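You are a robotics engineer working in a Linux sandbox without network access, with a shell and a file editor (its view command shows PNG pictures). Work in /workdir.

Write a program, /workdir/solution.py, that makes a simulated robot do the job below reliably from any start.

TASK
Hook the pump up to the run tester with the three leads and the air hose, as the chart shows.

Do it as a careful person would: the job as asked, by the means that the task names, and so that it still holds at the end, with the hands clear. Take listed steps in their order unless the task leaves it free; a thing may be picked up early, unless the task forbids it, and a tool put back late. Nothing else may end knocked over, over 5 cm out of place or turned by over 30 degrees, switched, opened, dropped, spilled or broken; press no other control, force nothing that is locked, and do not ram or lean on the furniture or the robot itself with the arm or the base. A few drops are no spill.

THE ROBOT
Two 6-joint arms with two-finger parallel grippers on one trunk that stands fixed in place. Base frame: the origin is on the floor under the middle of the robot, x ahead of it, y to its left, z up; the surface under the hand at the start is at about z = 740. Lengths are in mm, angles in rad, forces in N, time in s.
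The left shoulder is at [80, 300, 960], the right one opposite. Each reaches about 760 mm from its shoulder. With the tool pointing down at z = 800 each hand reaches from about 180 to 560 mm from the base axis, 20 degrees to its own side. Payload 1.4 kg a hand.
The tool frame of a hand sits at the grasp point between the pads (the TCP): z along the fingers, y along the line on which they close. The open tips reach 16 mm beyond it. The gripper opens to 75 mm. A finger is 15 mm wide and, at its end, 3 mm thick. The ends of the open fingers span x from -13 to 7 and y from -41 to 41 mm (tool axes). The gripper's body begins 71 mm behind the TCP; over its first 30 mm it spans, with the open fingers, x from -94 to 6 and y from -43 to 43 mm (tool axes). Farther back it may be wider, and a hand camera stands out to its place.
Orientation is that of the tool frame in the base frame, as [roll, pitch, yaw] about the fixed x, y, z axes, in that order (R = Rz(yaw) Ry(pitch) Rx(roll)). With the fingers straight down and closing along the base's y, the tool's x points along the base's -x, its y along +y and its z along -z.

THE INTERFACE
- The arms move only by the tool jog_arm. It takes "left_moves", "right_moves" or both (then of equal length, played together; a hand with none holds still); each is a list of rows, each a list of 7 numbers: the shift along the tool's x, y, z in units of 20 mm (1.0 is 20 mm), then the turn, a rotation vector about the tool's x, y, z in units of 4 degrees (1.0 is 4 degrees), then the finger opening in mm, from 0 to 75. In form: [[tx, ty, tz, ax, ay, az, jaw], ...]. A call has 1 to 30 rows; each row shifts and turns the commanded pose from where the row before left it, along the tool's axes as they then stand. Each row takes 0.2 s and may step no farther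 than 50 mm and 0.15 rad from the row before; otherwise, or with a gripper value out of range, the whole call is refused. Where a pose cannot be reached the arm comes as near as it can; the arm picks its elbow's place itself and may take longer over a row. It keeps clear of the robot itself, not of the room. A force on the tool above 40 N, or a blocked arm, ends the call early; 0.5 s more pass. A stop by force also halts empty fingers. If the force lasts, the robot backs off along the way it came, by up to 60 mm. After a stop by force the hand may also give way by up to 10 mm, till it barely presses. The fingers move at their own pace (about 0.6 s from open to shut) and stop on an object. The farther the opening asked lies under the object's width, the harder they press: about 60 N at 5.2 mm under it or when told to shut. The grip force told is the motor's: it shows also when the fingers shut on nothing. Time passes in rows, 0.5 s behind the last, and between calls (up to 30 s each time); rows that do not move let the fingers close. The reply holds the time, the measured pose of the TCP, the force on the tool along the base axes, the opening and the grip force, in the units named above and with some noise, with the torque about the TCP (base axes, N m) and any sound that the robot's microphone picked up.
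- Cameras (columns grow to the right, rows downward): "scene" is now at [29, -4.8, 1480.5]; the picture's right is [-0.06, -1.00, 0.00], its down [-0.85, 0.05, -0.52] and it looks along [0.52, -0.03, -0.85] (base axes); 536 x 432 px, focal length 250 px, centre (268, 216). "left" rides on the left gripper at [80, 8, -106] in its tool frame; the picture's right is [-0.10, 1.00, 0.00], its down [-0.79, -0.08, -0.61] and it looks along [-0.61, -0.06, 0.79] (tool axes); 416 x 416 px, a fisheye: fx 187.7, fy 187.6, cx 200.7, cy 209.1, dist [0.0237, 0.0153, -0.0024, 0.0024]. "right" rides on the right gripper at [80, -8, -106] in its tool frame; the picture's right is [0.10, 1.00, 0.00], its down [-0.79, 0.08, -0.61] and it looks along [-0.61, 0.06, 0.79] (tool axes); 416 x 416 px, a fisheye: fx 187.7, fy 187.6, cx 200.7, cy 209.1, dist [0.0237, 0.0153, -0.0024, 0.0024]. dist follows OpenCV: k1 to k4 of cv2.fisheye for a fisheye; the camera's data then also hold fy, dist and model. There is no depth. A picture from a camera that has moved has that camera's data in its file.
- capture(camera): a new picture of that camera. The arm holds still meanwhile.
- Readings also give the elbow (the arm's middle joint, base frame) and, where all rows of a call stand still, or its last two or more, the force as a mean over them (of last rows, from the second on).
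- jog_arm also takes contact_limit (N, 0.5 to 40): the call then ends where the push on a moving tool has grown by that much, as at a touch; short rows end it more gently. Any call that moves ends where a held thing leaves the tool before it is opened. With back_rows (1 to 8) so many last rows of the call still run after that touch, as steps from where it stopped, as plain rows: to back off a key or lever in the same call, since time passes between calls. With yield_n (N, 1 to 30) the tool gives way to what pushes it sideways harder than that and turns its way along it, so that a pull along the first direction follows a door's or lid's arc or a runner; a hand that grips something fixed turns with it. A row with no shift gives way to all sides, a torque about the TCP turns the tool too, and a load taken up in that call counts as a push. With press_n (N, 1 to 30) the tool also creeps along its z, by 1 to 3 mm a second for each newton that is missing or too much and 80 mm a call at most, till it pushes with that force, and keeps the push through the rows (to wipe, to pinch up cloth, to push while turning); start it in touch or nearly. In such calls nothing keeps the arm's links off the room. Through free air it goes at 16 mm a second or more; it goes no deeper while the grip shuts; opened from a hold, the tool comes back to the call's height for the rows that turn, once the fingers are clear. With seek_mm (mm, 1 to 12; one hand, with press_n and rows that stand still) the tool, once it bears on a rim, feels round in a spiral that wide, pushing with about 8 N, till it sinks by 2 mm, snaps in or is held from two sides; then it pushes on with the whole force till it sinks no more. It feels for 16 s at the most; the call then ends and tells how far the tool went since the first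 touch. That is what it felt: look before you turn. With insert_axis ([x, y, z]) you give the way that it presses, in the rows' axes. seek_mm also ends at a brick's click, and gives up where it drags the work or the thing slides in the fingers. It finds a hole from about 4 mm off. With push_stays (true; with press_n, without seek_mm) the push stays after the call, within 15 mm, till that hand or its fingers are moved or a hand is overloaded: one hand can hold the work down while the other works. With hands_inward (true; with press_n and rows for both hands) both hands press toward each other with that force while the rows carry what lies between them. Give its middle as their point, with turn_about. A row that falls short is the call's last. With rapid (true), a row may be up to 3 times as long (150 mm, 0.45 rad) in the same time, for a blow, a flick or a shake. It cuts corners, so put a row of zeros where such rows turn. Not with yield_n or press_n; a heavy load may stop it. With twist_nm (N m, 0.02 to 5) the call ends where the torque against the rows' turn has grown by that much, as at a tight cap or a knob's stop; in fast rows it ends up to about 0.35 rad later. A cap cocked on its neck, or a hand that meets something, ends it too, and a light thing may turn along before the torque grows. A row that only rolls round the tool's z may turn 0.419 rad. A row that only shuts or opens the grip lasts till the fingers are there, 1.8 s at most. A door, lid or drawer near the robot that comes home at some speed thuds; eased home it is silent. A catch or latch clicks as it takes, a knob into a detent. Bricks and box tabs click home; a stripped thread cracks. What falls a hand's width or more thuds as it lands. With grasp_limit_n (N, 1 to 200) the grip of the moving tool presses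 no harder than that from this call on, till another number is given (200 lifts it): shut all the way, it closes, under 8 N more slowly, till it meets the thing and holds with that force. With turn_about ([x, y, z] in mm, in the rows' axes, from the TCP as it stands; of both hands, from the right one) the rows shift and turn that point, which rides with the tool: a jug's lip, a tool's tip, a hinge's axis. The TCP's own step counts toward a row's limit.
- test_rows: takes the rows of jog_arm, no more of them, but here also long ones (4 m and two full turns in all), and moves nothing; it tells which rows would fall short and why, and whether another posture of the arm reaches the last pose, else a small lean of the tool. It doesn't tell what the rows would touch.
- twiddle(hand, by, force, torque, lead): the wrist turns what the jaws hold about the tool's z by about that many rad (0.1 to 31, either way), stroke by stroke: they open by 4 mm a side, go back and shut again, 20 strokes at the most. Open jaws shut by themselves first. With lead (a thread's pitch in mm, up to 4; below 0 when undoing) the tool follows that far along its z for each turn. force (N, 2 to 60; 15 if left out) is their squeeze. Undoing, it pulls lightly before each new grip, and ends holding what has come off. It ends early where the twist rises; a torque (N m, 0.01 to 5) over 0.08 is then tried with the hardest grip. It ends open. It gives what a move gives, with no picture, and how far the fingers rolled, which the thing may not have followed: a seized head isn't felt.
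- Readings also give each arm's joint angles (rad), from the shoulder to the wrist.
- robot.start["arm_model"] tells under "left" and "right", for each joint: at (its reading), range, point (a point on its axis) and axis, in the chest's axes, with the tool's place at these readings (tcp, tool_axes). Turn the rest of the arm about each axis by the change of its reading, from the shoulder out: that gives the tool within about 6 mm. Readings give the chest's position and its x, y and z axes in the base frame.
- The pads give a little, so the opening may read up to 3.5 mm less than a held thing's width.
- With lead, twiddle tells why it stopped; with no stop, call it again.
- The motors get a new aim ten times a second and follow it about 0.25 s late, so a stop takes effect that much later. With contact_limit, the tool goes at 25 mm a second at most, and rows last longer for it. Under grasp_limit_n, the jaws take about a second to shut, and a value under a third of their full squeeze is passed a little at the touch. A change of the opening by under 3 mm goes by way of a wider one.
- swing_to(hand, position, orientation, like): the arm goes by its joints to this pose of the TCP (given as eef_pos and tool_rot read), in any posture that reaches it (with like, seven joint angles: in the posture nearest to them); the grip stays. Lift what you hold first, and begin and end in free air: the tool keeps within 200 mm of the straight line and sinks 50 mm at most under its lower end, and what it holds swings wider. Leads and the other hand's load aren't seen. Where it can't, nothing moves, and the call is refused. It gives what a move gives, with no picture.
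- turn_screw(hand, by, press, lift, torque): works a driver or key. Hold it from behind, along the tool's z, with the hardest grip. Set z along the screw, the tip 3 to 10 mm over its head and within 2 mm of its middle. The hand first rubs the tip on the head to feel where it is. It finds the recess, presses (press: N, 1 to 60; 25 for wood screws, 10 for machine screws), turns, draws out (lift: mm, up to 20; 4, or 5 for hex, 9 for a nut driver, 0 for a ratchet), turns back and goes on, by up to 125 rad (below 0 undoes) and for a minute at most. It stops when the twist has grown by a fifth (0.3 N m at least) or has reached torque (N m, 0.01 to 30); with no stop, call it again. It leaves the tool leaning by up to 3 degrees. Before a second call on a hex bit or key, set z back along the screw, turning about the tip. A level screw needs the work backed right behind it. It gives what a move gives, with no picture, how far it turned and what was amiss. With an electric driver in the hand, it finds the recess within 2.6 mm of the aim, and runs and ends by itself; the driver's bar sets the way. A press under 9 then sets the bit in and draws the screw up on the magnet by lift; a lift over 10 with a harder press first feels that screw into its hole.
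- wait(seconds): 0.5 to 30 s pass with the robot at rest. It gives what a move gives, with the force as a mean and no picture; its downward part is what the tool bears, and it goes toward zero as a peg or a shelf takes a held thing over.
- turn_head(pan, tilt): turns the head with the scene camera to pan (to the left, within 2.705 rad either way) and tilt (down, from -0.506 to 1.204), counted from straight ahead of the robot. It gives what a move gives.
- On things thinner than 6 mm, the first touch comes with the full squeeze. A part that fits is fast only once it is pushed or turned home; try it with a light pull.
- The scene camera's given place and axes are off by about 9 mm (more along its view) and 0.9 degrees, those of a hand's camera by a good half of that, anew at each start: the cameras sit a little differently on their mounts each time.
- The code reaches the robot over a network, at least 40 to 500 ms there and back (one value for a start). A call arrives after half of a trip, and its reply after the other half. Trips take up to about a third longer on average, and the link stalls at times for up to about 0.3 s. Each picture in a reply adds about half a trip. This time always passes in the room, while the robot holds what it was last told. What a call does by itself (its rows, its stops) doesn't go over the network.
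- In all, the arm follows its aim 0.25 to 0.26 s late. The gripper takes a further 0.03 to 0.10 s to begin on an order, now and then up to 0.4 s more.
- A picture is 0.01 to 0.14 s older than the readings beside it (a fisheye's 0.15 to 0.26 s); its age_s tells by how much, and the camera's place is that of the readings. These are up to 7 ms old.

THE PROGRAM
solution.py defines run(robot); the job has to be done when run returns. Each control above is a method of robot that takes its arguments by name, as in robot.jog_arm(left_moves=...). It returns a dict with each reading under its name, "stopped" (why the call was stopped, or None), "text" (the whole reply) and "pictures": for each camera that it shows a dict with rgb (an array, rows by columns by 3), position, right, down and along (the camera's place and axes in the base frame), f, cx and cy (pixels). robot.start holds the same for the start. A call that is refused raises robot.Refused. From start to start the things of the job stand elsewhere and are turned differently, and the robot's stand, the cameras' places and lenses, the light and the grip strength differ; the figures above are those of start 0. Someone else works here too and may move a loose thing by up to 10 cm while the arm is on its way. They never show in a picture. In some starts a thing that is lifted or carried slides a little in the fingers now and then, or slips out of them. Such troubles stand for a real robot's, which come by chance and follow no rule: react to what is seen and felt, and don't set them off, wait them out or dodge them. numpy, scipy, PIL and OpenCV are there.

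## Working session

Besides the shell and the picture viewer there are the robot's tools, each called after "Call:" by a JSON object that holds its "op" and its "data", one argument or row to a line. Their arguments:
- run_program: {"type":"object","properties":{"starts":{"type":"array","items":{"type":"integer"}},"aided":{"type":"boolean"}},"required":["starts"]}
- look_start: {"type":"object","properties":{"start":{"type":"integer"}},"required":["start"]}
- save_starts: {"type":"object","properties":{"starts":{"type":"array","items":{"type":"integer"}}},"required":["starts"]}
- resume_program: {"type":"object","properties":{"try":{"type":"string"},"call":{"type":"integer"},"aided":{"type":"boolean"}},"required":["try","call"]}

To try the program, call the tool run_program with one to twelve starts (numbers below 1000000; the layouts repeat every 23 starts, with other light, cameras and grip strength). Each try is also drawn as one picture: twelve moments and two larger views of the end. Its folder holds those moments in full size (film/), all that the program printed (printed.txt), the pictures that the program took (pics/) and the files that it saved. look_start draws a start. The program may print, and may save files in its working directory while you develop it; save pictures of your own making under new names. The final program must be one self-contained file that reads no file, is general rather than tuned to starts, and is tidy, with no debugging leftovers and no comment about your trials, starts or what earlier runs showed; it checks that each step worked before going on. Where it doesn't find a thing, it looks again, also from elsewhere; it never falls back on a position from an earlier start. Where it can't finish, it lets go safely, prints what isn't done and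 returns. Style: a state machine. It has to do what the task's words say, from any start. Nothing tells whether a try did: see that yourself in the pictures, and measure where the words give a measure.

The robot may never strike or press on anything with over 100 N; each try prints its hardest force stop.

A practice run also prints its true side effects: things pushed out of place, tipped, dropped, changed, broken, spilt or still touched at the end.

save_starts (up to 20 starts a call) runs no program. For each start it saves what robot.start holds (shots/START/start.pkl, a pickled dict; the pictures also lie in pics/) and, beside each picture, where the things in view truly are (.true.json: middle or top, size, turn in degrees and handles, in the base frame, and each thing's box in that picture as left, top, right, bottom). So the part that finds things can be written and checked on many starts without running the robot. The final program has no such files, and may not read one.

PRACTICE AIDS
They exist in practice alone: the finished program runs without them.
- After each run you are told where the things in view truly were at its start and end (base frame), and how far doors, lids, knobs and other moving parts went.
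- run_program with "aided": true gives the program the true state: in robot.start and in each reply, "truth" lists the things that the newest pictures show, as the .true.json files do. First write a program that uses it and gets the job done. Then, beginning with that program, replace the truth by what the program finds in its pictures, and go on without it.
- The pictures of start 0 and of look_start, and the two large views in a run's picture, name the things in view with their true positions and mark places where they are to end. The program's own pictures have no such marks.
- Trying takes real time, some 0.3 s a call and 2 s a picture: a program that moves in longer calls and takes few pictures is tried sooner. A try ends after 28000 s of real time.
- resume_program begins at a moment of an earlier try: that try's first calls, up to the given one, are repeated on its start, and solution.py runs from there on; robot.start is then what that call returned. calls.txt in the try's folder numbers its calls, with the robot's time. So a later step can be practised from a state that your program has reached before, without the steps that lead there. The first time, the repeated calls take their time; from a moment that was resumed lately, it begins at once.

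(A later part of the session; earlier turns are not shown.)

```bash
cd /workdir; cat src/f_plan.py src/g_job.py | head -c 29000
```

```text
# ----------------------------------------------------------------- planning

LEAN = 49  # the hand's body then clears the panel, and its camera the table
TETHER = 350
RUN_UP = shift(-110, 0, 28)
ROBOT = np.eye(4), [(-150, 145, -430, 430, 795, 872), (-20, 130, 235, 365, 870, 1010), (-20, 130, -365, -235, 870, 1010)]
PLACES = np.array([shift(x, y, TABLE) for x in range(282, 480, 28) for y in range(-420, 480, 35)])
HEADINGS = np.array([turn(z=angle) for angle in range(-90, 91, 30)])
SPOTS = (PLACES[:, None] @ HEADINGS[1:-1]).reshape(-1, 4, 4)


@dataclass
class Plan:
    """A grasp and what follows it: 'plug' it into the panel, 'move' it to the target, or 'pull' its cable there."""
    kind: str
    cost: float
    arm: Arm
    handle: np.ndarray
    width: float
    grasp: np.ndarray
    opening: float
    panel: Panel = None
    target: np.ndarray = None


def cheapest(plans):
    return min((plan for plan in plans if np.isfinite(plan.cost)), key=lambda plan: plan.cost, default=None)


def grasp_for(width, opening, lean, roll=0, flip=0):
    """The tool in a lying plug's frame: fingertips on the table, beside the middle of its body."""
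    axes = turn(z=flip) @ hand(lean, roll)
    up = (turn(z=flip) @ turn(x=roll))[:3, 2]
    low = carry(axes, np.vstack(fingers(opening)))[:, 2].min()
    return shift(*([-12 - 16 * axes[0, 2], 0, 0] - up * (width / 2 + low) / up[2])) @ axes


def strain(arm, poses, opening, solids, margin=5, heights=(0, 45)):
    """The cost of going down to each pose: high near joint stops and solids, infinite beyond."""
    cost = np.zeros(len(poses))
    for height in heights:
        able = np.flatnonzero(np.isfinite(cost))
        if len(able):
            angles, room = arm.solve(shift(z=height) @ poses[able])
            gaps = np.full(len(able), -1.0)
            gaps[room > 0.05] = arm.clearance(angles[room > 0.05], opening, solids)
            cost[able] += np.where(gaps < margin, np.inf,
                                   60 * np.maximum(0, 0.25 - room) + 2.5 * np.maximum(0, 14 - gaps))
    return cost


class Planner:
    """Chooses how to take up a plug, and where to lay one that cannot go to its socket as it lies."""

    def __init__(self, arms, leads, solids):
        grasp = grasp_for(13, 24, LEAN)
        self.arms, self.failures = arms, []
        self.reach, self.ease = {}, {}
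        for arm in arms:
            for lead in leads:
                for panel in lead.labels:
                    pose = lead.socket(panel) @ grasp
                    able = (arm.solve([shift(20, 0, 20) @ pose])[1][0] > 0.3
                            and np.isfinite(strain(arm, pose[None], 20, solids)[0]))
                    self.reach[arm, lead, panel] = 0.03 * abs(pose[1, 3] - 300 * arm.side) if able else np.inf
            poses = shift(z=6.5) @ PLACES[:, None] @ HEADINGS @ grasp
            costs = strain(arm, poses.reshape(-1, 4, 4), 24, solids, 25).reshape(len(PLACES), -1)
            swung = np.minimum(costs, 35)
            self.ease[arm] = (costs[:, 1:-1] + swung[:, :-2] + swung[:, 2:]).ravel()
        self.scene = self.solids = None

    def penalty(self, kind, handle):
        return 45 * sum(kind == failed and distance(handle, place) < 40 for failed, place in self.failures)

    def tension(self, lead, targets, overhang=0):
        """How far each target is beyond the easy reach of a lead that is plugged in at its other end."""
        return sum(np.maximum(0, apart(targets, lead.socket(panel)) + overhang - TETHER) for panel in lead.plugged)

    def spots(self, lead, plug):
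        """For each spot, how poor a place it is to lay this plug."""
        outline = carry(SPOTS, [[x, 0, 0] for x in (8, -12, -30)])
        others, anything = (self.scene.at(self.scene.space(but), outline).min(1) for but in (lead, None))
        ease = np.min([self.ease[arm] + self.reach[arm, lead, panel] for arm in self.arms for panel in lead.wanting], 0)
        return (2 * np.maximum(0, 36 - others) + 0.5 * np.maximum(0, 36 - anything) + np.where(others < 8, np.inf, 0)
                + 0.04 * apart(SPOTS, plug) + 1.5 * self.tension(lead, SPOTS)
                + np.where(np.isfinite(ease), ease, 150 + 0.2 * np.abs(SPOTS[:, 1, 3])))

    def choose(self, lead, plug, arms, ground):
        """The cheapest plan for a plug with any of these arms, or None."""
        plans = []
        for least, options in ((-10, self.plugging), (25, self.moving), (85, self.pulling)):
            if all(plan.cost > least for plan in plans):
                plans += options(lead, plug, arms, ground, least)
        return cheapest(plans)

    def plugging(self, lead, plug, arms, ground, base):
        width = 2 * lead.radius
        for arm, play in product(arms, (7, 11, 15)):
            panel = min(lead.wanting, key=lambda panel: self.reach[arm, lead, panel])
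            grasp = grasp_for(width, width + play, LEAN)
            cost = (base + self.reach[arm, lead, panel] + strain(arm, (plug @ grasp)[None], width + play, self.solids)[0]
                    + 0.7 * (15 - play) + 140 * ground.crowding(plug, width, width + play) + self.penalty('plug', plug))
            yield Plan('plug', cost, arm, plug, width, grasp, width + play, panel)

    def moving(self, lead, plug, arms, ground, base):
        width = 2 * lead.radius
        targets = shift(z=lead.radius) @ SPOTS
        costs = (base + self.spots(lead, plug) + 100 * (apart(SPOTS, plug) < 20) + self.penalty('move', plug)
                 + 0.05 * np.abs(rotvec(inv(plug) @ targets)[:, 2]))
        for arm in arms:
            ways = [(cost + 0.7 * (14 - play) + 110 * ground.crowding(plug, width, width + play), grasp, width + play)
                    for play in (8, 14) for cost, grasp in self.grasps(arm, plug, width, width + play, (0, 18, -18))]
            for cost, grasp, opening in sorted(ways, key=lambda way: way[0])[:8]:
                total, target = self.landing(arm, grasp, targets, costs, RUN_UP)
                yield Plan('move', cost + total, arm, plug, width, grasp, opening, target=target)

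    def pulling(self, lead, plug, arms, ground, base):
        """Plans that pinch the cable behind a plug and draw the plug out by it."""
        width, opening, trail, handles = lead.thickness, lead.thickness + 16, ground.trail(lead, plug), []
        for handle in ground.strands(lead):
            middle = handle @ shift(-12)
            if apart(middle, plug) > 52 and all(apart(middle, lead.socket(panel)) > 90 for panel in lead.plugged):
                stray = np.clip(apart(trail, middle).min() - 6, 0, 12)
                cost = base + 0.1 * apart(middle, plug) + 9 * stray + 70 * ground.crowding(handle, width, opening)
                handles.append((cost + self.penalty('pull', handle), handle))
        space = self.scene.space(lead)
        for cost, handle in sorted(handles, key=lambda pair: pair[0])[:12]:
            length, gaps = apart(handle, plug), apart(PLACES, plug) + 1
            trailing = PLACES[:, :3, 3] + (plug - PLACES)[:, :3, 3] * (length / gaps)[:, None]
            room = self.scene.at(space, np.stack([trailing, PLACES[:, :3, 3]], 1))
            targets = np.tile(handle, (len(PLACES), 1, 1))
            targets[:, :2, 3] = PLACES[:, :2, 3]
            costs = (cost + 0.5 * np.abs(gaps - length - 110) + np.maximum(0, [55, 20] - room).sum(1)
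                     + 0.5 * np.maximum(0, np.abs(trailing[:, 0] - 375) - 60) + 1.5 * self.tension(lead, targets, length))
            for arm in arms:
                for taking, grasp in self.grasps(arm, handle, width, opening, (0,))[:1]:
                    total, target = self.landing(arm, grasp, targets, costs)
                    yield Plan('pull', taking + total, arm, handle, width, grasp, opening, target=target)

    def grasps(self, arm, handle, width, opening, rolls):
        """The ways for an arm to take a handle, as (cost, grasp), the best first."""
        ways = list(product((0, 25, -20, LEAN), rolls, (0, 180)))
        grasps = np.array([grasp_for(width, opening, *way) for way in ways])
        costs = strain(arm, handle @ grasps, opening, self.solids) + [2 * abs(roll) + abs(lean) / 20 for lean, roll, _ in ways]
        return [(costs[way], grasps[way]) for way in np.argsort(costs) if np.isfinite(costs[way])]

    def landing(self, arm, grasp, targets, costs, approach=None):
        """The best of the targets for what an arm holds, as (cost, target)."""
        near = np.linalg.norm(targets[:, :2, 3] - arm.chain.point[0, :2], axis=1) < 620
        best = np.argsort(np.where(near, costs, np.inf))[:20 if approach is None else 90]
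        costs, targets = costs[best], targets[best]
        costs += strain(arm, targets @ grasp, 22, self.solids, 15)
        if approach is not None:
            costs += strain(arm, targets @ approach @ grasp, 22, self.solids, 20, (0,))
            costs += 0.5 * np.maximum(0, 270 - (targets @ approach)[:, 0, 3])
        return costs.min(), targets[costs.argmin()]


# ------------------------------------------------------------------ the job

class Job:
    """The state machine.  Each state is a method that returns the next one."""
    TABLE_AREA = (130, -700), (720, 700)
    # Try by try: across and up from the socket's middle, and how far the plug is taken to dip in the fingers.
    AIMS = (0, 1, 0), (0, 2.5, 0), (0, 1, 6), (0, 1, 12), (0, 1, 18), (1.5, 2, 0), (-1.5, 2, 0), (0, 0, -6)
    APRON = 70  # a plug that lies nearer to a panel may get shut in by those in the sockets above it
    MOST_SETBACKS = 24
    MOST_ROUNDS = 110

    def __init__(self, robot):
        self.robot = robot
        self.panels = make_panels()
        self.arms = [Arm(robot, name) for name in ('left', 'right')]
        self.leads = make_leads(*self.panels)
        self.glances = [(0, 0), (0.2, -0.1), (-0.2, -0.1), (0, -0.25), (0, -0.05)]
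        self.scene_fix = np.eye(4)
        self.scene = self.planner = self.aim = self.plan = self.socket = self.hold = None
        self.lead = self.leads[0]
        self.rounds = self.misses = 0

    def run(self):
        ways_out = {self.draw_back: self.find_panels, self.find_panels: self.find_panels,
                    self.calibrate: self.find_panels, self.give_up: None,
                    self.enter: self.withdraw, self.push: self.withdraw,
                    self.bring: self.set_aside, self.measure: self.set_aside, self.withdraw: self.set_aside,
                    self.set_aside: self.put_down, self.lay_down: self.put_down, self.get_clear: self.survey}
        state = self.draw_back
        while state:
            try:
                state = state()
            except (Setback, self.robot.Refused) as trouble:
                print(f'{state.__name__}: {trouble}')
                self.lead.setbacks += 1
                state = ways_out.get(state, self.get_clear)

    # what the states share

    def solids(self):
        plugs = [(lead.socket(panel), [(-38, 0, -8, 8, -8, 8)]) for lead in self.leads for panel in lead.plugged]
        return [ROBOT, *((panel.pose, panel.solids) for panel in self.panels if panel.pose is not None), *plugs]

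    def park(self, *arms):
        for arm in arms or self.arms:
            if distance(arm.pose, arm.parking) > 40:
                arm.travel(arm.parking, self.solids(), 30, 45)

    def park_other(self, arm):
        self.park(self.arms[arm is self.arms[0]])

    def look_over(self):
        view = View(self.robot.capture(camera='scene')['pictures']['scene'])
        view.pose = self.scene_fix @ view.pose
        return view

    def go_to_any(self, arm, poses, costs, margin):
        """Go to the cheapest of these poses that the arm reaches in the clear; tells whether it got there."""
        poses = np.array(poses)
        angles, room = arm.solve(poses)
        able = np.flatnonzero((room > 0.08) & (lowest(poses, arm.jaw) > 30))
        able = able[arm.clearance(angles[able], arm.jaw, self.solids()) > margin]
        if not len(able):
            return False
        costs = np.array(costs, float) + 6 * np.abs(angles - arm.angles).max(1)
        try:
            arm.travel(poses[able[costs[able].argmin()]], self.solids(), margin)
        except Setback as trouble:
            print(f'{arm.name} hand: {trouble}')
            return False
        return True

    def face_panel(self, arm, panel, yaw, lean, roll, slope, margin=25, nearest=160):
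        """Bring the camera as near to a panel as the hand allows, from one direction."""
        ranges = range(nearest, nearest + 180, 15)
        axes = turn(z=yaw) @ hand(lean, roll)
        eyes = [panel.pose @ shift(*panel.middle) @ turn(z=yaw) @ turn(y=slope) @ shift(-back) for back in ranges]
        return self.go_to_any(arm, [shift(*eye[:3, 3] - carry(axes, EYE)) @ axes for eye in eyes], ranges, margin)

    def sight_panel(self, arm, panel, search):
        """Measure a panel with the hand's camera and refit the calibration."""
        view, guess = arm.look(), panel.pose
        if search:
            about = shift(*panel.middle)
            guess = panel.search(view, [guess @ about @ shift(x) @ turn(x=roll) @ inv(about)
                                        for x in range(-30, 31, 15) for roll in (-5, 0, 5)], 60, 45)[1]
        found, match = panel.align(view, guess, (2, 1, 0.5))
        if match > 0.85:
            arm.sightings.append((panel, arm.angles, inv(view.pose) @ found))
            refit(self.arms, self.panels)

    def sight_fingers(self, arm):
        """Find the camera's seat from how the fingertips show against bare mat."""
        places = [(x, arm.side * y) for x in range(260, 420, 30) for y in range(0, 460, 30)]
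        space = self.scene.space()
        for _ in range(4):
            patches = np.array([[(x + 25, y + aside) for aside in (-50, 0, 50)] for x, y in places], float)
            costs = -np.minimum(self.scene.at(space, patches).min(1), 70)
            arm.jaw = 70.0
            self.go_to_any(arm, [shift(*place, TABLE + 65) @ hand() for place in places], costs, 45)
            arm.tips = []
            for opening in (70, 45, 22):
                arm.grip(opening)
                arm.sight_tips()
            refit(self.arms, self.panels)
            if (np.linalg.norm(arm.tip_errors(), axis=1) < 1.1).sum() >= 5:
                return
            places = [place for place in places if np.linalg.norm(place - arm.pose[:2, 3]) > 50]

    def look_down(self, arm, place, heights=(180, 215, 260), facing=None):
        """The table about a place as the hand's camera sees it from above, or None if it cannot."""
        self.park_other(arm)
        ways = np.array(list(product(range(-150, 181, 30), (0, -15, 15, 30), heights, (0, 13, 24))), float)
        yaws, leans, heights, slants = ways.T
        backs = heights * np.tan(np.radians(leans + slants))
        poses = np.array([shift(*place, TABLE) @ turn(z=yaw) @ shift(*[-back, 0, height] - carry(hand(lean), EYE))
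                          @ hand(lean) for yaw, lean, back, height in zip(yaws, leans, backs, heights)])
        around = [[*place, TABLE + 7]] + 14 * np.array([[1, 0, 0], [-1, 0, 0], [0, 1, 0], [0, -1, 0]])
        hidden = shaded(carry(poses, [EYE]), around, self.solids()[1:]).mean(1)
        costs = 0.15 * heights + 50 * np.abs(backs) / heights + 0.1 * np.abs(leans) + 200 * hidden
        if facing is not None:
            costs += 6 * (1 - np.cos(np.radians(yaws - facing)))
        if not self.go_to_any(arm, poses, costs, 18):
            return None
        ground = Ground(arm.look(), np.subtract(place, 300), np.add(place, 300), self.leads, self.solids()[1:])
        arm.balance = ground.balance
        return ground

    def look_closely(self, arm, plug):
        """The arm that got a view of a plug, the given one if it can, and that view."""
        for arm in sorted(self.arms, key=lambda other: other is not arm):
            ground = self.look_down(arm, (plug @ shift(-12))[:2, 3], facing=heading(plug))
            if ground:
                return arm, ground
        self.lead.phantoms.append(plug)
        raise Setback(f'no view of the {self.lead.name}')

    def aim_at(self, plugs, ground):
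        """Settle the plug to look at closely, and the arm that looks.  One that lies against a panel goes first."""
        plugs = sorted((plug for plug in plugs if self.gap(plug) < self.APRON), key=self.gap)[:1] or plugs
        plans = [(self.planner.choose(self.lead, plug, self.arms, ground), plug) for plug in plugs]
        plan, plug = min(plans, key=lambda pair: pair[0].cost if pair[0] else np.inf)
        self.aim = plan.arm if plan else self.arms[int(plug[1, 3] < 0)], plug

    def gap(self, plug):
        """The distance of a plug's middle from the pump or the tester."""
        return min(np.linalg.norm(np.clip(local, box[:, 0], box[:, 1]) - local) for panel in self.panels
                   for local in [(inv(panel.pose) @ plug @ shift(-12))[:3, 3]]
                   for box in np.reshape(panel.solids, (-1, 3, 2)))

    def delay(self, lead, plugs):
        """Leads near the panels go first; those that are hemmed in or gave trouble go later."""
        hemmed = sum(self.scene.crowding(plug, 2 * lead.radius, 2 * lead.radius + 11) for plug in plugs)
        gap = min((self.gap(plug) for plug in plugs), default=400)
        return (gap - 450 * (gap < self.APRON) + 100 * hemmed + 60 * lead.setbacks
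                - 200 * len(lead.plugged) - 100 * (lead is self.lead and self.rounds > 1))

    def held(self):
        """The pose of the plug in the fingers."""
        return self.plan.arm.pose @ inv(self.hold)

    def bear(self, shoulder, force=0):
        """Aim the held plug at a place in the socket's frame and push it inward; tells of an early stop.

        A hard push slants downward, along the fingers, which spares the soft wrist.
        """
        pose = self.socket @ shift(*shoulder)
        push = pose[:3, :3] @ [force, 0, min(0, 10 - force)]
        return self.plan.arm.press(pose @ self.hold, push, carry(pose, [PIN / 2, 0, 0]))

    def shoulder(self):
        """Where the held plug's shoulder is in the socket's frame."""
        return (inv(self.socket) @ self.held())[:3, 3]

    # the states

    def draw_back(self):
        for arm in self.arms:
            arm.move(shift(-90, 0, max(0, 930 - arm.pose[2, 3])) @ arm.pose @ turn(y=-10), 35)
        return self.find_panels

    def find_panels(self):
        """Find the pump and the tester with the scene camera; each time anew, the head looks another way."""
        if not self.glances:
            return self.give_up
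        glance = self.glances.pop(0)
        self.park()
        if any(glance):
            pan, tilt = np.add(self.robot.start['head pan, tilt'], glance).tolist()
            self.robot.turn_head(pan=pan, tilt=tilt)
        view = self.look_over()
        found = [panel.search(view, [shift(x, 0, TABLE + panel.height) for x in range(340, 720, 5)], 600, 0)
                 for panel in self.panels]
        if min(score for score, _ in found) < 0.6:
            raise Setback('the pump and the tester are not both in sight')
        for panel, (_, pose) in zip(self.panels, found):
            panel.pose = pose
        for arm in self.arms:
            arm.sightings.clear()
        self.scene = Ground(view, *self.TABLE_AREA, self.leads, self.solids()[1:])
        return self.calibrate

    def calibrate(self):
        """Each hand looks at its fingertips, at its own panel from many sides, and at the other one."""
        first_seen = np.mean([panel.pose[:2, 3] for panel in self.panels], 0)
        for arm, (own, other) in zip(self.arms, (self.panels, self.panels[::-1])):
            self.sight_fingers(arm)
            arm.jaw = 75.0
            for direction in ((0, 47, 0, 25), (30, 50, 20, 22), (-25, 42, 20, 32), (-30, 50, -20, 22),
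                              (25, 42, -20, 32), (0, 66, 0, 10), (0, 30, 0, 42)):
                unsure = len(arm.sightings) < 2
                if self.face_panel(arm, own, *direction, 50 if unsure else 25):
                    self.sight_panel(arm, own, unsure)
            if len(arm.sightings) < 3:
                raise Setback(f'the {arm.name} hand does not see its panel')
            for yaw in (-10, -35):
                if self.face_panel(arm, other, yaw * arm.side, 47, 0, 25, 50):
                    self.sight_panel(arm, other, True)
            self.park(arm)
        self.scene_fix = shift(*np.mean([panel.pose[:2, 3] for panel in self.panels], 0) - first_seen)
        self.planner = Planner(self.arms, self.leads, self.solids())
        return self.survey

    def survey(self):
        """Look over the table and settle which plug to take next."""
        self.plan = None
        self.rounds += 1
        if self.rounds > self.MOST_ROUNDS:
            return self.give_up
        self.park()
        if any('pop' in arm.sounds for arm in self.arms) or not any(lead.wanting for lead in self.leads):
            return self.verify
        hopeful = [lead for lead in self.leads if lead.wanting and lead.setbacks < self.MOST_SETBACKS]
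        if not hopeful:
            return self.give_up
        refit(self.arms, self.panels)
        self.planner.solids = self.solids()
        self.planner.scene = self.scene = Ground(self.look_over(), *self.TABLE_AREA, self.leads, self.solids()[1:])
        plugs = {lead: self.scene.loose_plugs(lead) for lead in hopeful}
        self.lead = min(hopeful, key=lambda lead: self.delay(lead, plugs[lead]))
        if not plugs[self.lead]:
            return self.search
        self.aim_at(plugs[self.lead], self.scene)
        return self.inspect

    def search(self):
        """Look for the lead's plugs with the hands' cameras, from several places."""
        for arm in self.arms:
            for x, y in ((380, 40), (430, 280), (400, 500)):
                ground = self.look_down(arm, (x, y * arm.side), (240, 280, 320))
                plugs = ground and ground.loose_plugs(self.lead)
                if plugs:
                    self.aim_at(plugs, ground)
                    return self.inspect
        return self.fish

    def fish(self):
        """With no plug to be seen, draw the lead out by its cable where a plug may be hidden."""
        lead = self.lead
        strands = sorted(self.scene.strands(lead), key=lambda pose: np.hypot(pose[0, 3] - 390, pose[1, 3] / 3))
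        ends = [*lead.phantoms, *strands[-1:]]
        if not ends:
            raise Setback(f'the {lead.name} is not in sight')
        end = ends[self.rounds % len(ends)]
        arm, ground = self.look_closely(self.arms[int(end[1, 3] < 0)], end)
        self.plan = cheapest(self.planner.pulling(lead, end, [arm], ground, 0))
        if not self.plan:
            raise Setback(f'no way to grasp the {lead.name}')
        return self.pick

    def inspect(self):
        """Measure the plug from close by and plan the grasp anew."""
        lead, (arm, plug), asked = self.lead, self.aim, []
        for _ in range(4):
            asked.append(arm)
            arm, ground = self.look_closely(arm, plug)
            found = [(distance(pose @ shift(-12), plug @ shift(-12)), score, pose) for score, pose in ground.plugs(lead)]
            found = [(strayed, score, pose) for strayed, score, pose in found if score > (0.6 if strayed > 30 else 0.5)]
            if not found:
                break
            strayed, _, plug = min(found, key=lambda candidate: candidate[0] - 300 * candidate[1])
            if strayed > 40:
                asked.clear()
                continue
            plan = self.planner.choose(lead, plug, self.arms, ground)
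            if not plan:
                lead.phantoms += [self.aim[1], plug]
                raise Setback(f'no way to grasp the {lead.name}')
            own = plan if plan.arm is arm else self.planner.choose(lead, plug, [arm], ground)
            self.plan = own if own and own.cost < plan.cost + 15 else plan
            if self.plan.arm in (arm, *asked):
                return self.pick
            arm = plan.arm
        lead.phantoms += [self.aim[1], plug]
        raise Setback(f'no plug of the {lead.name} lies here')

    def pick(self):
        """Set the fingertips on the table beside the handle and shut them."""
        plan, arm = self.plan, self.plan.arm
        self.planner.failures.append((plan.kind, plan.handle))
        goal = plan.handle @ plan.grasp
        arm.jaw = plan.opening
        arm.travel(shift(z=45) @ goal, self.solids())
        arm.settle(shift(z=17) @ goal, np.array([0, 0, -15]), (1.6, 1.6, 4), 3)
        if arm.touch_down(goal) > 7:
            raise Setback('the fingers came down on something')
        arm.press(arm.pose, [0, 0, -4], carry(arm.pose, [0, 0, 16]))
        touch, height = arm.angles, (arm.pose - goal)[2, 3]
        arm.grip(0)
        if not plan.width - 4.5 < arm.opening < plan.width + 0.3:
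            raise Setback(f'the fingers shut to {arm.opening} mm')
        if -10 < height < 5:
            arm.touches.append(touch)
        if plan.kind == 'plug':
            tool = inv(plan.handle) @ arm.pose
            grasp = grasp_for(plan.width, 0, np.degrees(np.arctan2(tool[0, 2], -tool[2, 2])))
            plan.grasp = shift(tool[0, 3] - grasp[0, 3]) @ grasp
        self.lead.phantoms.clear()
        return self.lift

    def lift(self):
        """Lift what is held; a plug goes backward first, so that its pin hooks no cable."""
        plan, arm = self.plan, self.plan.arm
        back = shift(*-25 * plan.handle[:3, 0]) @ shift(z=8) @ arm.pose
        if plan.kind != 'pull' and np.isfinite(strain(arm, back[None], plan.width, self.solids(), 8)[0]):
            arm.move(back, 8)
        arm.move(shift(z=25 if plan.kind == 'pull' else 45) @ arm.pose)
        return self.bring if plan.kind == 'plug' else self.lay_down

    def lay_down(self):
        """Carry what is held to the target; a plug comes in pin first, so that its cable trails."""
        plan, arm = self.plan, self.plan.arm
        goal = plan.target @ plan.grasp
        if plan.kind == 'pull':
            arm.travel(shift(z=25) @ goal, self.solids(), step=18, height=25)
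        else:
            arm.travel(plan.target @ RUN_UP @ plan.grasp, self.solids(), step=22)
        arm.move(shift(z=10) @ goal)
        arm.touch_down(goal)
        return self.get_clear

    def bring(self):
        plan = self.plan
        self.socket, self.hold, self.misses = self.lead.socket(plan.panel), plan.grasp, 0
        plan.arm.travel(self.socket @ shift(-PIN - 35, 0, 35) @ self.hold, self.solids(), step=22)
        return self.measure

    def measure(self):
        """Hold the plug before its socket, and measure both in one picture."""
        lead, plan, arm, panel = self.lead, self.plan, self.plan.arm, self.plan.panel
        self.hold = inv(dip(self.AIMS[self.misses][2])) @ plan.grasp
        for _ in range(2):
            arm.approach(self.socket @ shift(-PIN - 12) @ self.hold, 12 * self.socket[:3, 0])
            view = arm.look()
            seat = seat_of(view, arm.balance, lead, self.held())
            if seat is None:
                raise Setback('the plug does not show between the fingers')
            self.hold = inv(seat) @ self.hold
            if not np.isfinite(strain(arm, (self.socket @ self.hold)[None], 13, self.solids()[:3], 2, (0,))[0]):
                raise Setback('the plug sits too far askew')
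            if abs(rotvec(seat)[1]) < 3:
                break
        guesses = panel.pose, panel.search(view, [panel.pose], 12, 12)[1]
        found, match = max((panel.align(view, guess, (2, 1, 0.5), 30) for guess in guesses), key=lambda fit: fit[1])
        place = carry(found, [0, -panel.sockets[lead.labels[panel]], 0])
        error = place + arm.stretch * (place - view.pose[:3, 3]) - lead.socket(panel)[:3, 3]
        if match > 0.7 and np.linalg.norm(error) < 15:
            self.socket = shift(*error) @ lead.socket(panel)
        return self.enter

    def enter(self):
        """Slide the pin into the socket's mouth, and feel whether it is held there."""
        arm, aim = self.plan.arm, self.AIMS[self.misses][:2]
        arm.sounds = [sound for sound in arm.sounds if sound == 'pop']
        arm.settle(self.socket @ shift(-PIN - 9, *aim) @ self.hold, 12 * self.socket[:3, 0], (3, 0.8, 1.3), 3)
        goal = (-3, *aim)
        for force in (0, 5, 9):
            self.bear(goal, force)
            depth, across, up = self.shoulder()
            if not arm.latched and (abs(across) > 5 or not -7 < up < 7):
                return self.withdraw
            goal = depth + 2, across, up
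        return self.push if arm.latched or depth > -9 else self.withdraw

    def push(self):
        """Push harder and harder, till the plug snaps home, and ease off."""
        arm, (_, across, up) = self.plan.arm, self.shoulder()
        for force in (12, 15, 18, 22):
            slid = self.shoulder()[2] < up - 4
            if arm.latched or slid or self.bear((self.shoulder()[0] + 
```

```bash
cd /workdir; cat src/f_plan.py src/g_job.py | tail -c +29001; cat src/z_run.py
```

```text
2, across, up), force):
                break
        self.bear((self.shoulder()[0] - 5, across / 2, up / 2))
        return self.release if arm.latched else self.withdraw

    def withdraw(self):
        """Back out along the socket's axis, for another try if one is left."""
        self.plan.arm.move(shift(*-(PIN + 12 + self.shoulder()[0]) * self.socket[:3, 0]) @ self.plan.arm.pose, 6)
        self.misses += 1
        if self.misses == len(self.AIMS):
            self.planner.reach[self.plan.arm, self.lead, self.plan.panel] += 25
            raise Setback('the plug does not go home')
        return self.measure

    def release(self):
        self.lead.plugged.add(self.plan.panel)
        self.planner.failures.pop()
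        self.plan.arm.grip(self.plan.width + 6)
        self.plan.arm.move(shift(-14, 0, 50) @ self.plan.arm.pose)
        return self.survey

    def set_aside(self):
        """Choose a good spot for a plug that has to be taken up afresh."""
        plan = self.plan
        if plan.arm.opening < 2:
            return self.get_clear
        costs = self.planner.spots(self.lead, self.held())
        cost, plan.target = self.planner.landing(plan.arm, plan.grasp, shift(z=plan.width / 2) @ SPOTS, costs, RUN_UP)
        return self.lay_down if np.isfinite(cost) else self.put_down

    def put_down(self):
        """Lower what is held where it is, or a little farther from the panels."""
        arm = self.plan.arm
        if arm.opening > 0.8:
            down = shift(z=-lowest(arm.pose, 0)) @ arm.pose
            goals = np.array([shift(-back, 0, 0) @ down for back in range(0, 130, 20)])
            goal = goals[np.isfinite(strain(arm, goals, 22, self.solids(), 8)).argmax()]
            arm.move(shift((goal - down)[0, 3]) @ arm.pose)
            arm.move(shift(z=15) @ goal)
            arm.touch_down(goal)
        return self.get_clear

    def get_clear(self):
        """Let go and lift the hands."""
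        for arm in self.arms:
            if distance(arm.pose, arm.parking) > 40:
                if arm.jaw == 0:
                    arm.grip(max(arm.opening + 16, 22))
                arm.rise(50)
        return self.survey

    def verify(self):
        """See that each plug still sits in its socket."""
        along, across = np.mgrid[-22:-5:2, -3:4:1.5]
        body = np.stack([along, across, 0 * along], -1)
        for arm, panel in zip(self.arms, self.panels):
            arm.jaw, arm.sounds = 75.0, []
            if self.face_panel(arm, panel, 0, 20, 0, 48, nearest=250):
                view = arm.look()
                for lead in self.leads:
                    rgb = view.sample(view.rgb, carry(lead.socket(panel), body))
                    if panel in lead.plugged and lead.tint(hues_of(rgb * arm.balance)).mean() < 0.15:
                        print(f'verify: the {lead.name} has come out of {lead.labels[panel]}')
                        lead.plugged.remove(panel)
            self.park(arm)
        if any(lead.wanting for lead in self.leads):
            return self.survey
        print('All eight plugs are home.')
        return None

    def give_up(self):
        for lead in self.leads:
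            for panel in lead.wanting:
                print(f'Not done: the {lead.name} is not in {lead.labels[panel]}.')
        self.park()


def run(robot):
    Job(robot).run()
```

```bash
cd /workdir; python3 dev/brief.py 027 | tail -n +101 | cut -c1-260
```

```text
#579 SEARCH FISH pull L32 (406,165,61) l0>(282,175,61) o1 <pop> !! lay_down: the arm fell short PUT_DOWN
#608 VERIFY !! verify: the purple lead has come out of Z2
#616 purp plug L-7 (320,463,76)>Z2 o11 OK12
#638 purp !! inspect: no plug of the purple lead lies here purple (444,222,81) R
#644 SEARCH FISH pull L161 (477,129,9)>(394,420,9) o0
#678 SEARCH FISH pull L210 (441,141,11) l25>(366,280,11) o0 <left the tool> !! lay_down: stopped in row 5 (left hand): the held thing left  PUT_DOWN
#711 SEARCH FISH pull L192 (377,111,15) l25>(366,385,15) o0
#743 SEARCH FISH pull L186 (389,242,150) l-25>(338,350,150) o0
#774 purp !! inspect: no plug of the purple lead lies here purple (449,228,149) L
#780 SEARCH FISH pull L110 (325,182,144) l0>(338,315,144) o0
#813 SEARCH FISH pull L135 (392,151,167) l-25>(310,315,167) o1 !! lay_down: the arm fell short PUT_DOWN
#847 SEARCH FISH pull L218 (399,231,163) l-25>(338,385,163) o0
#878 SEARCH FISH pull L381 (396,220,170) l-25>(338,385,170) o1 <pop> !! time cap !! real 4604 t 2415 calls 909 pics 176 plugged [2, 2, 1, 2] setbacks [1, 1, 13, 2] rounds 41
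##### 027_start16
#58 purp plug L-7 (470,363,-69)>Z2 o11 OK12
#80 purp plug L-0 (429,346,-16)>START o11 OK12
#105 hose plug R-5 (343,-34,74)>FLOW o13 OK15
#129 hose move R46 (390,-43,79) l0>(394,-245,-60) o14
#147 hose move R56 (339,-92,57) l0>(394,-210,-30) o15
#164 hose move R56 (384,-118,45) l25>(394,-210,-60) o14
#180 hose pull R94 (371,-149,61) l0>(338,35,61) o5
#196 hose plug L99 (377,71,43)>OUT o14 !! lift: stopped in row 5 (left hand): the force on the tool pa
#210 hose plug L-6 (391,-0,29)>OUT o14 OK15
#235 red move L38 (304,252,-107) l0>(422,385,0) o11
#252 red plug L-9 (417,370,-4)>U1 o11 OK15
#275 red move L48 (237,275,-139) l20>(394,280,60) o11
#292 red plug R20 (396,286,88)>LINE !! pick: the fingers came down on something
#305 red move L58 (389,277,87) l-20>(394,420,30) !! pick: the fingers came down on something
#316 red pull R96 (409,233,75)>(282,175,75) !! pick: the fingers came down on something
#331 red !! inspect: no plug of the red lead lies here red (377,289,96) R
#338 blue plug R4 (218,-123,120)>NEUTRAL o11 OK12
#361 blue move R55 (244,-102,158) l0>(394,-210,-60) o11
#378 blue plug L-8 (383,-207,-49)>U2 o11 OK15
#406 SEARCH FISH pull R507 (245,-628,108) l0>(366,35,108) o0
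#437 red plug R66 (385,296,91)>LINE !! pick: the fingers came down on something
#449 red pull L120 (381,194,12) l25>(450,455,12) o2
#465 red move L100 (416,402,-91) l25>(478,420,-30) o11
#481 red move L87 (461,415,-87) l0>(394,455,0) o11
#498 red plug L50 (380,451,-49)>LINE o11 z-4.0/p-16 !! measure: the plug sits too far askew aside(450,385,-30)
#520 red plug L1 (439,380,-34)>LINE o11 OK12
#544 VERIFY !! All eight plugs are home. !! real 3050 t 1560 calls 551 pics 95 plugged [2, 2, 2, 2] setbacks [6, 0, 0, 1] rounds 27
##### 027_start18
#56 purp plug L50 (494,164,-106)>Z2 o11 OK12
#80 purp move L40 (451,183,-12) l25>(450,-35,0) o11
#96 purp plug R-6 (460,-41,-9)>START o11 OK12
#118 red plug L-5 (410,42,-87)>U1 o11 OK12
#142 red move L181 (453,34,-95) l0>(394,70,0) o12
#160 red plug R-7 (392,45,-25)>LINE o11 OK15
#184 hose plug R-10 (373,-172,87)>FLOW o13 OK15
#209 hose plug R0 (424,-218,79)>OUT o14 OK15
#234 blue move R39 (354,-287,106) l0>(394,-175,30) o11
#251 blue plug R-8 (399,-280,62)>NEUTRAL o11 OK15
#276 blue plug R2 (387,-176,37)>U2 o11 OK12
#300 VERIFY !! All eight plugs are home. !! real 1689 t 755 calls 307 pics 56 plugged [2, 2, 2, 2] setbacks [0, 0, 0, 0] rounds 12
##### 027_start20
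#57 purp plug L-6 (485,345,-66)>Z2 o10 OK12
#79 blue move R84 (461,-132,108) l-20>(422,-385,30) o11
#97 purp plug L1 (536,375,-2)>START o11 OK12
#120 hose plug R-6 (359,-73,114)>FLOW <leant> <leant> <leant> <blocked> <leant> <leant> !! pick: the fingers came down on something
#131 hose plug R39 (359,-73,114)>FLOW <leant> <leant> <leant> <blocked> <leant> <leant> !! pick: the fingers came down on something
#143 red plug L-8 (322,140,-81)>U1 o11 OK12
#169 red plug L2 (368,148,-82)>LINE o11 z-2.8/p12 miss9(-13,-2,-3) OK12
#202 blue plug R-1 (405,-401,19)>NEUTRAL o11 z1.5/p16 OK15
#228 blue move R185 (403,-157,127) l-20>(338,-140,-60) !! pick: the fingers shut to 4.4 mm
#242 blue pull R141 (464,-234,60)>(310,-280,60) o1
#259 blue move R47 (400,-219,35) l25>(394,-280,-60) o11
#276 blue plug L2 (383,-283,-97)>U2 !! pick: the arm fell short
#288 !! survey: the arm fell short
#291 blue plug L47 (383,-283,-97)>U2 !! pick: the arm fell short
#304 !! survey: the arm fell short
#307 blue move R75 (383,-284,-97) l0>(338,-35,-60) o11
#325 blue move R50 (349,-5,-12) l0>(394,-280,-60) o11
#342 blue move R126 (380,-285,-102) l0>(422,-245,-60) !! pick: the arm fell short
#353 blue plug L83 (376,-270,-93)>U2 !! pick: the fingers came down on something
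#368 hose plug R-6 (308,-56,90)>FLOW o14 OK15
#395 hose plug R3 (414,-98,70)>OUT o14 !! measure: the plug sits too far askew aside(478,-280,30)
#417 hose plug R4 (480,-273,-4)>OUT o14 z5.5/p-16 !! measure: the plug sits too far askew aside(478,-315,30)
#438 hose plug R3 (472,-319,23)>OUT o13 OK15
#464 blue move R41 (299,-62,-172) l0>(394,-210,-60) o12
#482 blue plug L-7 (379,-176,-46)>U2 o11 miss0(-10,3,-6) miss0(-9,-0,-3) miss0(-10,2,-4) miss0(-12,3,-7) OK18
#557 VERIFY !! All eight plugs are home. !! real 3184 t 1595 calls 564 pics 94 plugged [2, 2, 2, 2] setbacks [0, 7, 0, 4] rounds 26
##### 027_start21
#54 purp move L50 (480,400,-89) l0>(422,245,60) o11
#70 purp pull L135 (469,286,60)>(338,245,60) o1
#87 purp plug L-9 (414,232,-22)>Z2 o11 OK12
#110 purp plug L13 (445,348,73)>START o11 z0.8/p10 OK12
#135 hose plug R-4 (362,45,89)>FLOW o14 OK15
#160 hose move R34 (416,-16,79) l0>(394,35,0) o14
#178 hose plug L-8 (392,36,42)>OUT o14 OK15
#202 blue plug R-2 (348,-50,104)>NEUTRAL o11 miss9(-11,1,-4) OK12
#236 blue move R34 (382,-53,120) l0>(394,0,0) o11
#253 blue plug L85 (396,-4,12)>U2 o11 !! bring: stopped in row 19 (left hand): the force on the tool  aside(394,-105,-60) !! lay_down: the arm fell short PUT_DOWN
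#273 blue move R31 (371,1,-80) l0>(394,-105,-60) o11
#291 blue plug L-10 (405,-104,-60)>U2 o11 OK12
#319 red move L42 (388,276,-113) l0>(394,-35,-60) o11
#337 red plug L35 (397,-31,-63)>U1 o11 OK12
#362 red move L42 (311,350,132) l-20>(394,385,60) o11
#379 red plug L-1 (389,385,78)>LINE o11 OK12
#401 VERIFY !! All eight plugs are home. !! real 2222 t 1147 calls 408 pics 67 plugged [2, 2, 2, 2] setbacks [0, 2, 0, 0] rounds 17
##### 027_start22
#58 purp pull L116 (495,223,98) l-20>(394,315,98) o2
#75 purp move R35 (458,78,-85) l-25>(394,70,-60) !! pick: the fingers came down on something
#87 purp move R80 (455,76,-85) l-25>(394,70,-60) !! pick: the fingers came down on something
#100 hose move R69 (512,-167,100) l0>(422,-140,60) o14
#118 purp pull R94 (451,147,92)>(282,35,92) o0
#136 purp move R125 (458,77,-82) l-25>(394,70,-60) !! pick: the fingers shut to 0.0 mm
#150 purp pull R112 (446,222,96)>(338,-140,96) !! pick: the fingers came down on something
#166 purp pull R139 (454,151,96)>(366,-70,96) o0
#190 hose plug R-8 (405,-153,84)>FLOW o14 OK15
#216 hose plug R2 (471,-164,81)>OUT o14 OK15
#243 red plug L-6 (345,134,-79)>U1 o11 OK12
#268 red move L37 (389,141,-92) l0>(394,70,0) o11
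#286 red plug R56 (397,69,-4)>LINE o11 OK18
#312 blue move R34 (367,-198,107) l0>(422,-175,60) o11
#329 blue plug R-6 (419,-179,69)>NEUTRAL o11 OK15
#353 blue move R38 (324,-209,93) l0>(394,-210,-30) o11
#370 blue plug L-6 (392,-209,-44)>U2 o11 miss9(-9,-2,-3) OK15
#406 purp plug L-2 (445,191,-45)>Z2 o11 miss9(-10,-1,-3) OK12
#442 purp pull L203 (398,151,175) l-25>(338,245,175) o0
#460 purp move L190 (445,87,-96) l-20>(394,280,60) o11 <blocked> !! lay_down: stopped in row 30 (left hand): the arm was blocked PUT_DOWN
#481 purp pull L119 (396,110,159) l-25>(310,35,159) o2
#500 purp plug R-4 (422,55,3)>START o11 z-1.8/p4 OK15
#525 VERIFY !! All eight plugs are home. !! real 2891 t 1435 calls 532 pics 84 plugged [2, 2, 2, 2] setbacks [0, 0, 5, 0] rounds 23
##### 027_start5
#56 blue move R71 (488,-23,94) l25>(450,35,0) o11
#74 purp plug L-8 (480,375,-57)>Z2 o11 OK15
#99 purp plug L-1 (453,356,30)>START o11 OK12
#122 blue plug L-9 (428,-131,-1)>U2 !! pick: the fingers came down on something
#133 blue plug L65 (446,32,-1)>U2 o11 OK12
#158 blue move L39 (427,-136,-60) l25>(478,-70,0) o11
#178 blue plug R-3 (479,-70,-5)>NEUTRAL o11 OK12
#202 red plug L-10 (356,244,-84)>U1 o11 OK15
#225 red plug L6 (401,251,-88)>LINE o11 miss9(-11,1,-4) OK12
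#258 hose !! inspect: no plug of the air hose lies here hose (224,-170,-152) L
#264 hose pull R106 (328,-67,63) l0>(310,-175,63) o5
#280 hose pull R125 (319,-151,44) l0>(422,-245,44) o5
#295 SEARCH FISH pull R114 (290,-347,13) l0>(394,-280,13) o4
#324 hose pull R96 (474,-173,9) l25>(366,-175,9) o5
#339 hose plug R-4 (490,-138,41)>FLOW o14 !! measure: the plug sits too far askew aside(478,-210,60)
#359 hose move R38 (488,-115,37)>(394,-105,60) o13
#377 hose plug R-5 (502,-233,9)>FLOW o14 OK12
#400 hose move R50 (418,-36,84) l0>(394,-70,0) o14
#419 hose move R90 (404,-24,74) l25>(450,-105,-30) o15
#436 hose plug L98 (501,-87,19)>OUT !! pick: the fingers came down on something
#447 hose pull R97 (458,-101,34) l25>(338,-70,34) o3
#465 hose pull R117 (404,-174,54) l0>(394,-280,54) o3
#483 <thud> hose move R39 (329,-226,176) l0>(394,-140,-60) o14
#502 hose plug L-6 (369,-155,-81)>OUT o14 !! bring: the arm fell short aside(394,-70,-60) !! lay_down: stopped in row 6 (left hand): the force on the too PUT_DOWN
#527 hose plug L-3 (248,12,-136)>OUT !! pick: the fingers shut to 4.9 mm
#545 hose move R39 (299,5,38) l0>(394,-140,-30) o14
#562 hose move R32 (378,-133,-19) l0>(394,-210,-30) o14
#579 hose plug L-4 (389,-207,-30)>OUT !! pick: the fingers came down on something
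#591 hose move R33 (386,-203,-30) l0>(394,-280,-60) o14
#608 hose plug L-6 (397,-288,-49)>OUT !! pick: the fingers came down on something
#619 hose move R31 (387,-272,-52) l0>(422,-245,-60) o14
#635 hose plug L40 (415,-218,-40)>OUT !! pick: the fingers came down on something
#646 hose move R77 (410,-212,-37) l25>(450,-175,-30) o14
#663 hose plug L40 (436,-165,-31)>OUT !! pick: the fingers came down on something
#675 hose move R80 (433,-159,-27) l25>(422,-245,-60) o14
#692 hose plug L85 (416,-218,-42)>OUT !! pick: the fingers came down on something
#703 hose move R122 (411,-215,-39) l0>(394,-280,-60) o14
#720 hose pull R97 (306,-204,69) l0>(338,-35,69) o3
#737 hose plug L-6 (384,-98,5)>OUT o14 miss0(-10,5,-2) miss0(-10,4,-4) miss0(-12,5,-7) miss0(0,1,0) miss0(-11,3,-8) miss0(-10,3,-4) miss0(-11,4,-5) miss0(-11,4,-10) !! withdraw: the plug does not go home aside(422,-175,-60)
#854 hose move R102 (402,-102,-36) l0>(394,-175,-30) o14 !! time cap !! real 4441 t 2453 calls 871 pics 129 plugged [2, 2, 2, 1] setbacks [0, 1, 0, 12] rounds 40
##### 027_start7
#58 purp move L83 (481,324,-124) l20>(422,245,60) o12
#75 hose pull R207 (474,-111,101) l-20>(366,-140,101) <leant> <leant> <leant> !! pick: the fingers came down on something
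#88 hose pull R213 (495,-218,82)>(282,35,82) o4
#104 hose plug L-6 (513,-47,-4)>OUT o14 OK15
#129 hose plug R127 (330,166,79)>FLOW o14 OK15
#154 purp plug L-7 (420,354,75)>Z2 o11 OK12
#177 purp plug R-1 (448,243,49)>START o11 miss0(8,-2,-1) miss0(8,-2,-1) miss0(7,-2,-3) miss0(1,-1,-5) z-2.5/p-16 miss0(8,-1,-2) miss0(8,-2,-1) miss0(7,-0,-2) z-2.8/p8 miss0(9,-2,-2) !! withdraw: the plug does not go home aside(394,-35,60)
#297 purp plug L83 (373,-39,1)>START o11 miss0(-6,5,-6) miss0(-5,4,-7) miss0(-6,3,-8) miss0(-7,0,-7) OK12
#365 red plug L14 (346,200,-105)>U1 o11 OK15
#389 red move L43 (304,209,-106) l25>(394,210,-60) o11
#406 red plug L1 (395,211,-64)>LINE o11 OK9
#429 blue plug R-4 (303,-67,66)>NEUTRAL o11 OK12
#451 blue move R35 (266,-47,61) l0>(394,-35,0) o11
#468 blue plug L-8 (397,-38,-2)>U2 o11 OK15
#491 VERIFY !! All eight plugs are home. !! real 2662 t 1183 calls 498 pics 77 plugged [2, 2, 2, 2] setbacks [0, 0, 1, 1] rounds 15
##### 027_start8
#57 purp plug L3 (425,234,-92)>Z2 o11 OK15
#82 red plug L-7 (415,99,-64)>U1 o11 OK12
#107 red plug L3 (376,79,-64)>LINE o11 OK12
#131 purp plug R11 (378,316,86)>START !! pick: the fingers came down on something
#143 purp move L43 (372,308,89) l0>(422,350,0) o11
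#164 purp plug L1 (419,358,18)>START o11 OK12
#189 hose plug R36 (344,-99,119)>FLOW <leant> <leant> <leant> <blocked> <leant> <leant> !! pick: the fingers came down on something
#201 hose move R44 (344,-99,119) l0>(422,35,-30) o14
#222 hose plug L-4 (380,-179,-91)>OUT o14 OK12
#251 hose plug R87 (393,32,-9)>FLOW o14 miss0(0,-3,1) miss0(2,-3,1) OK15
#301 blue move R46 (263,-158,124) l0>(478,-350,30) o11
#318 <thud> blue plug R-6 (476,-367,-46)>NEUTRAL o11 OK15
#341 blue move R48 (218,-192,124) l20>(422,-35,-30) o11
#360 blue plug L-6 (396,-29,-53)>U2 o11 z3.2/p22 None !! measure: the plug does not show between the fingers aside(366,-210,-60) !! lay_down: no free way PUT_DOWN
#384 blue plug L61 (422,169,-3)>U2 !! pick: the fingers shut to 4.3 mm
#397 blue pull L166 (383,170,29) l25>(366,35,29) o2
#416 blue pull R153 (290,-23,50) l0>(310,-140,50) o2 !! lay_down: the arm fell short PUT_DOWN
#434 blue pull R156 (274,-81,52) l0>(338,-210,52) o2
#451 blue move R58 (345,-23,107) l25>(422,-35,-30) o11
#472 blue plug L47 (411,-23,-42)>U2 o11 miss0(-7,1,-6) miss0(-10,3,-3) miss0(-11,3,-7) miss0(-11,2,-7) OK18
#547 VERIFY !! All eight plugs are home. !! real 3265 t 1507 calls 554 pics 84 plugged [2, 2, 2, 2] setbacks [0, 4, 1, 1] rounds 21
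##### 027_start9
#58 hose move R73 (466,-112,55)>(450,-210,60) o14
#75 hose plug R-5 (453,-207,45)>FLOW o14 OK15
#98 hose plug L-6 (435,-96,0)>OUT o14 OK15
#125 purp move L87 (520,408,-99) l20>(394,245,60) o12
#143 purp plug L-8 (379,232,52)>Z2 o11 OK15
#169 purp move L83 (599,414,35) l25>(478,385,-30) o11
#186 purp plug L-0 (469,375,-27)>START !! pick: the fingers shut to 0.0 mm
#199 purp plug L45 (490,381,-26)>START o12 OK12
#222 red move L44 (363,319,-117) l20>(394,280,60) o11
#243 red plug L-9 (390,284,44)>U1 o11 OK12
#268 red move L45 (290,353,113) l0>(394,420,30) o11
#284 red plug L1 (386,419,57)>LINE o11 OK12
#309 blue plug R-4 (263,-30,119)>NEUTRAL o11 OK12
#333 blue move R46 (223,-52,120) l0>(394,0,-30) o11
#350 blue plug L-8 (388,-3,-57)>U2 o11 miss0(-8,1,-6) miss0(-8,3,-4) miss0(-4,3,-12) miss0(-12,2,-3) z5.0/p-8 miss0(-9,2,-6) miss0(-8,4,-3) miss0(-8,-1,-6) miss0(-4,4,-11) !! withdraw: the plug does not go home aside(394,-175,-60)
#465 blue plug L17 (402,-163,-70)>U2 o11 !! bring: stopped in row 18 (left hand): the force on the tool  aside(394,-210,-60)
#490 blue plug L17 (396,-212,-62)>U2 o11 OK12
#516 VERIFY !! All eight plugs are home. !! real 2801 t 1245 calls 523 pics 79 plugged [2, 2, 2, 2] setbacks [0, 2, 1, 0] rounds 18
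```

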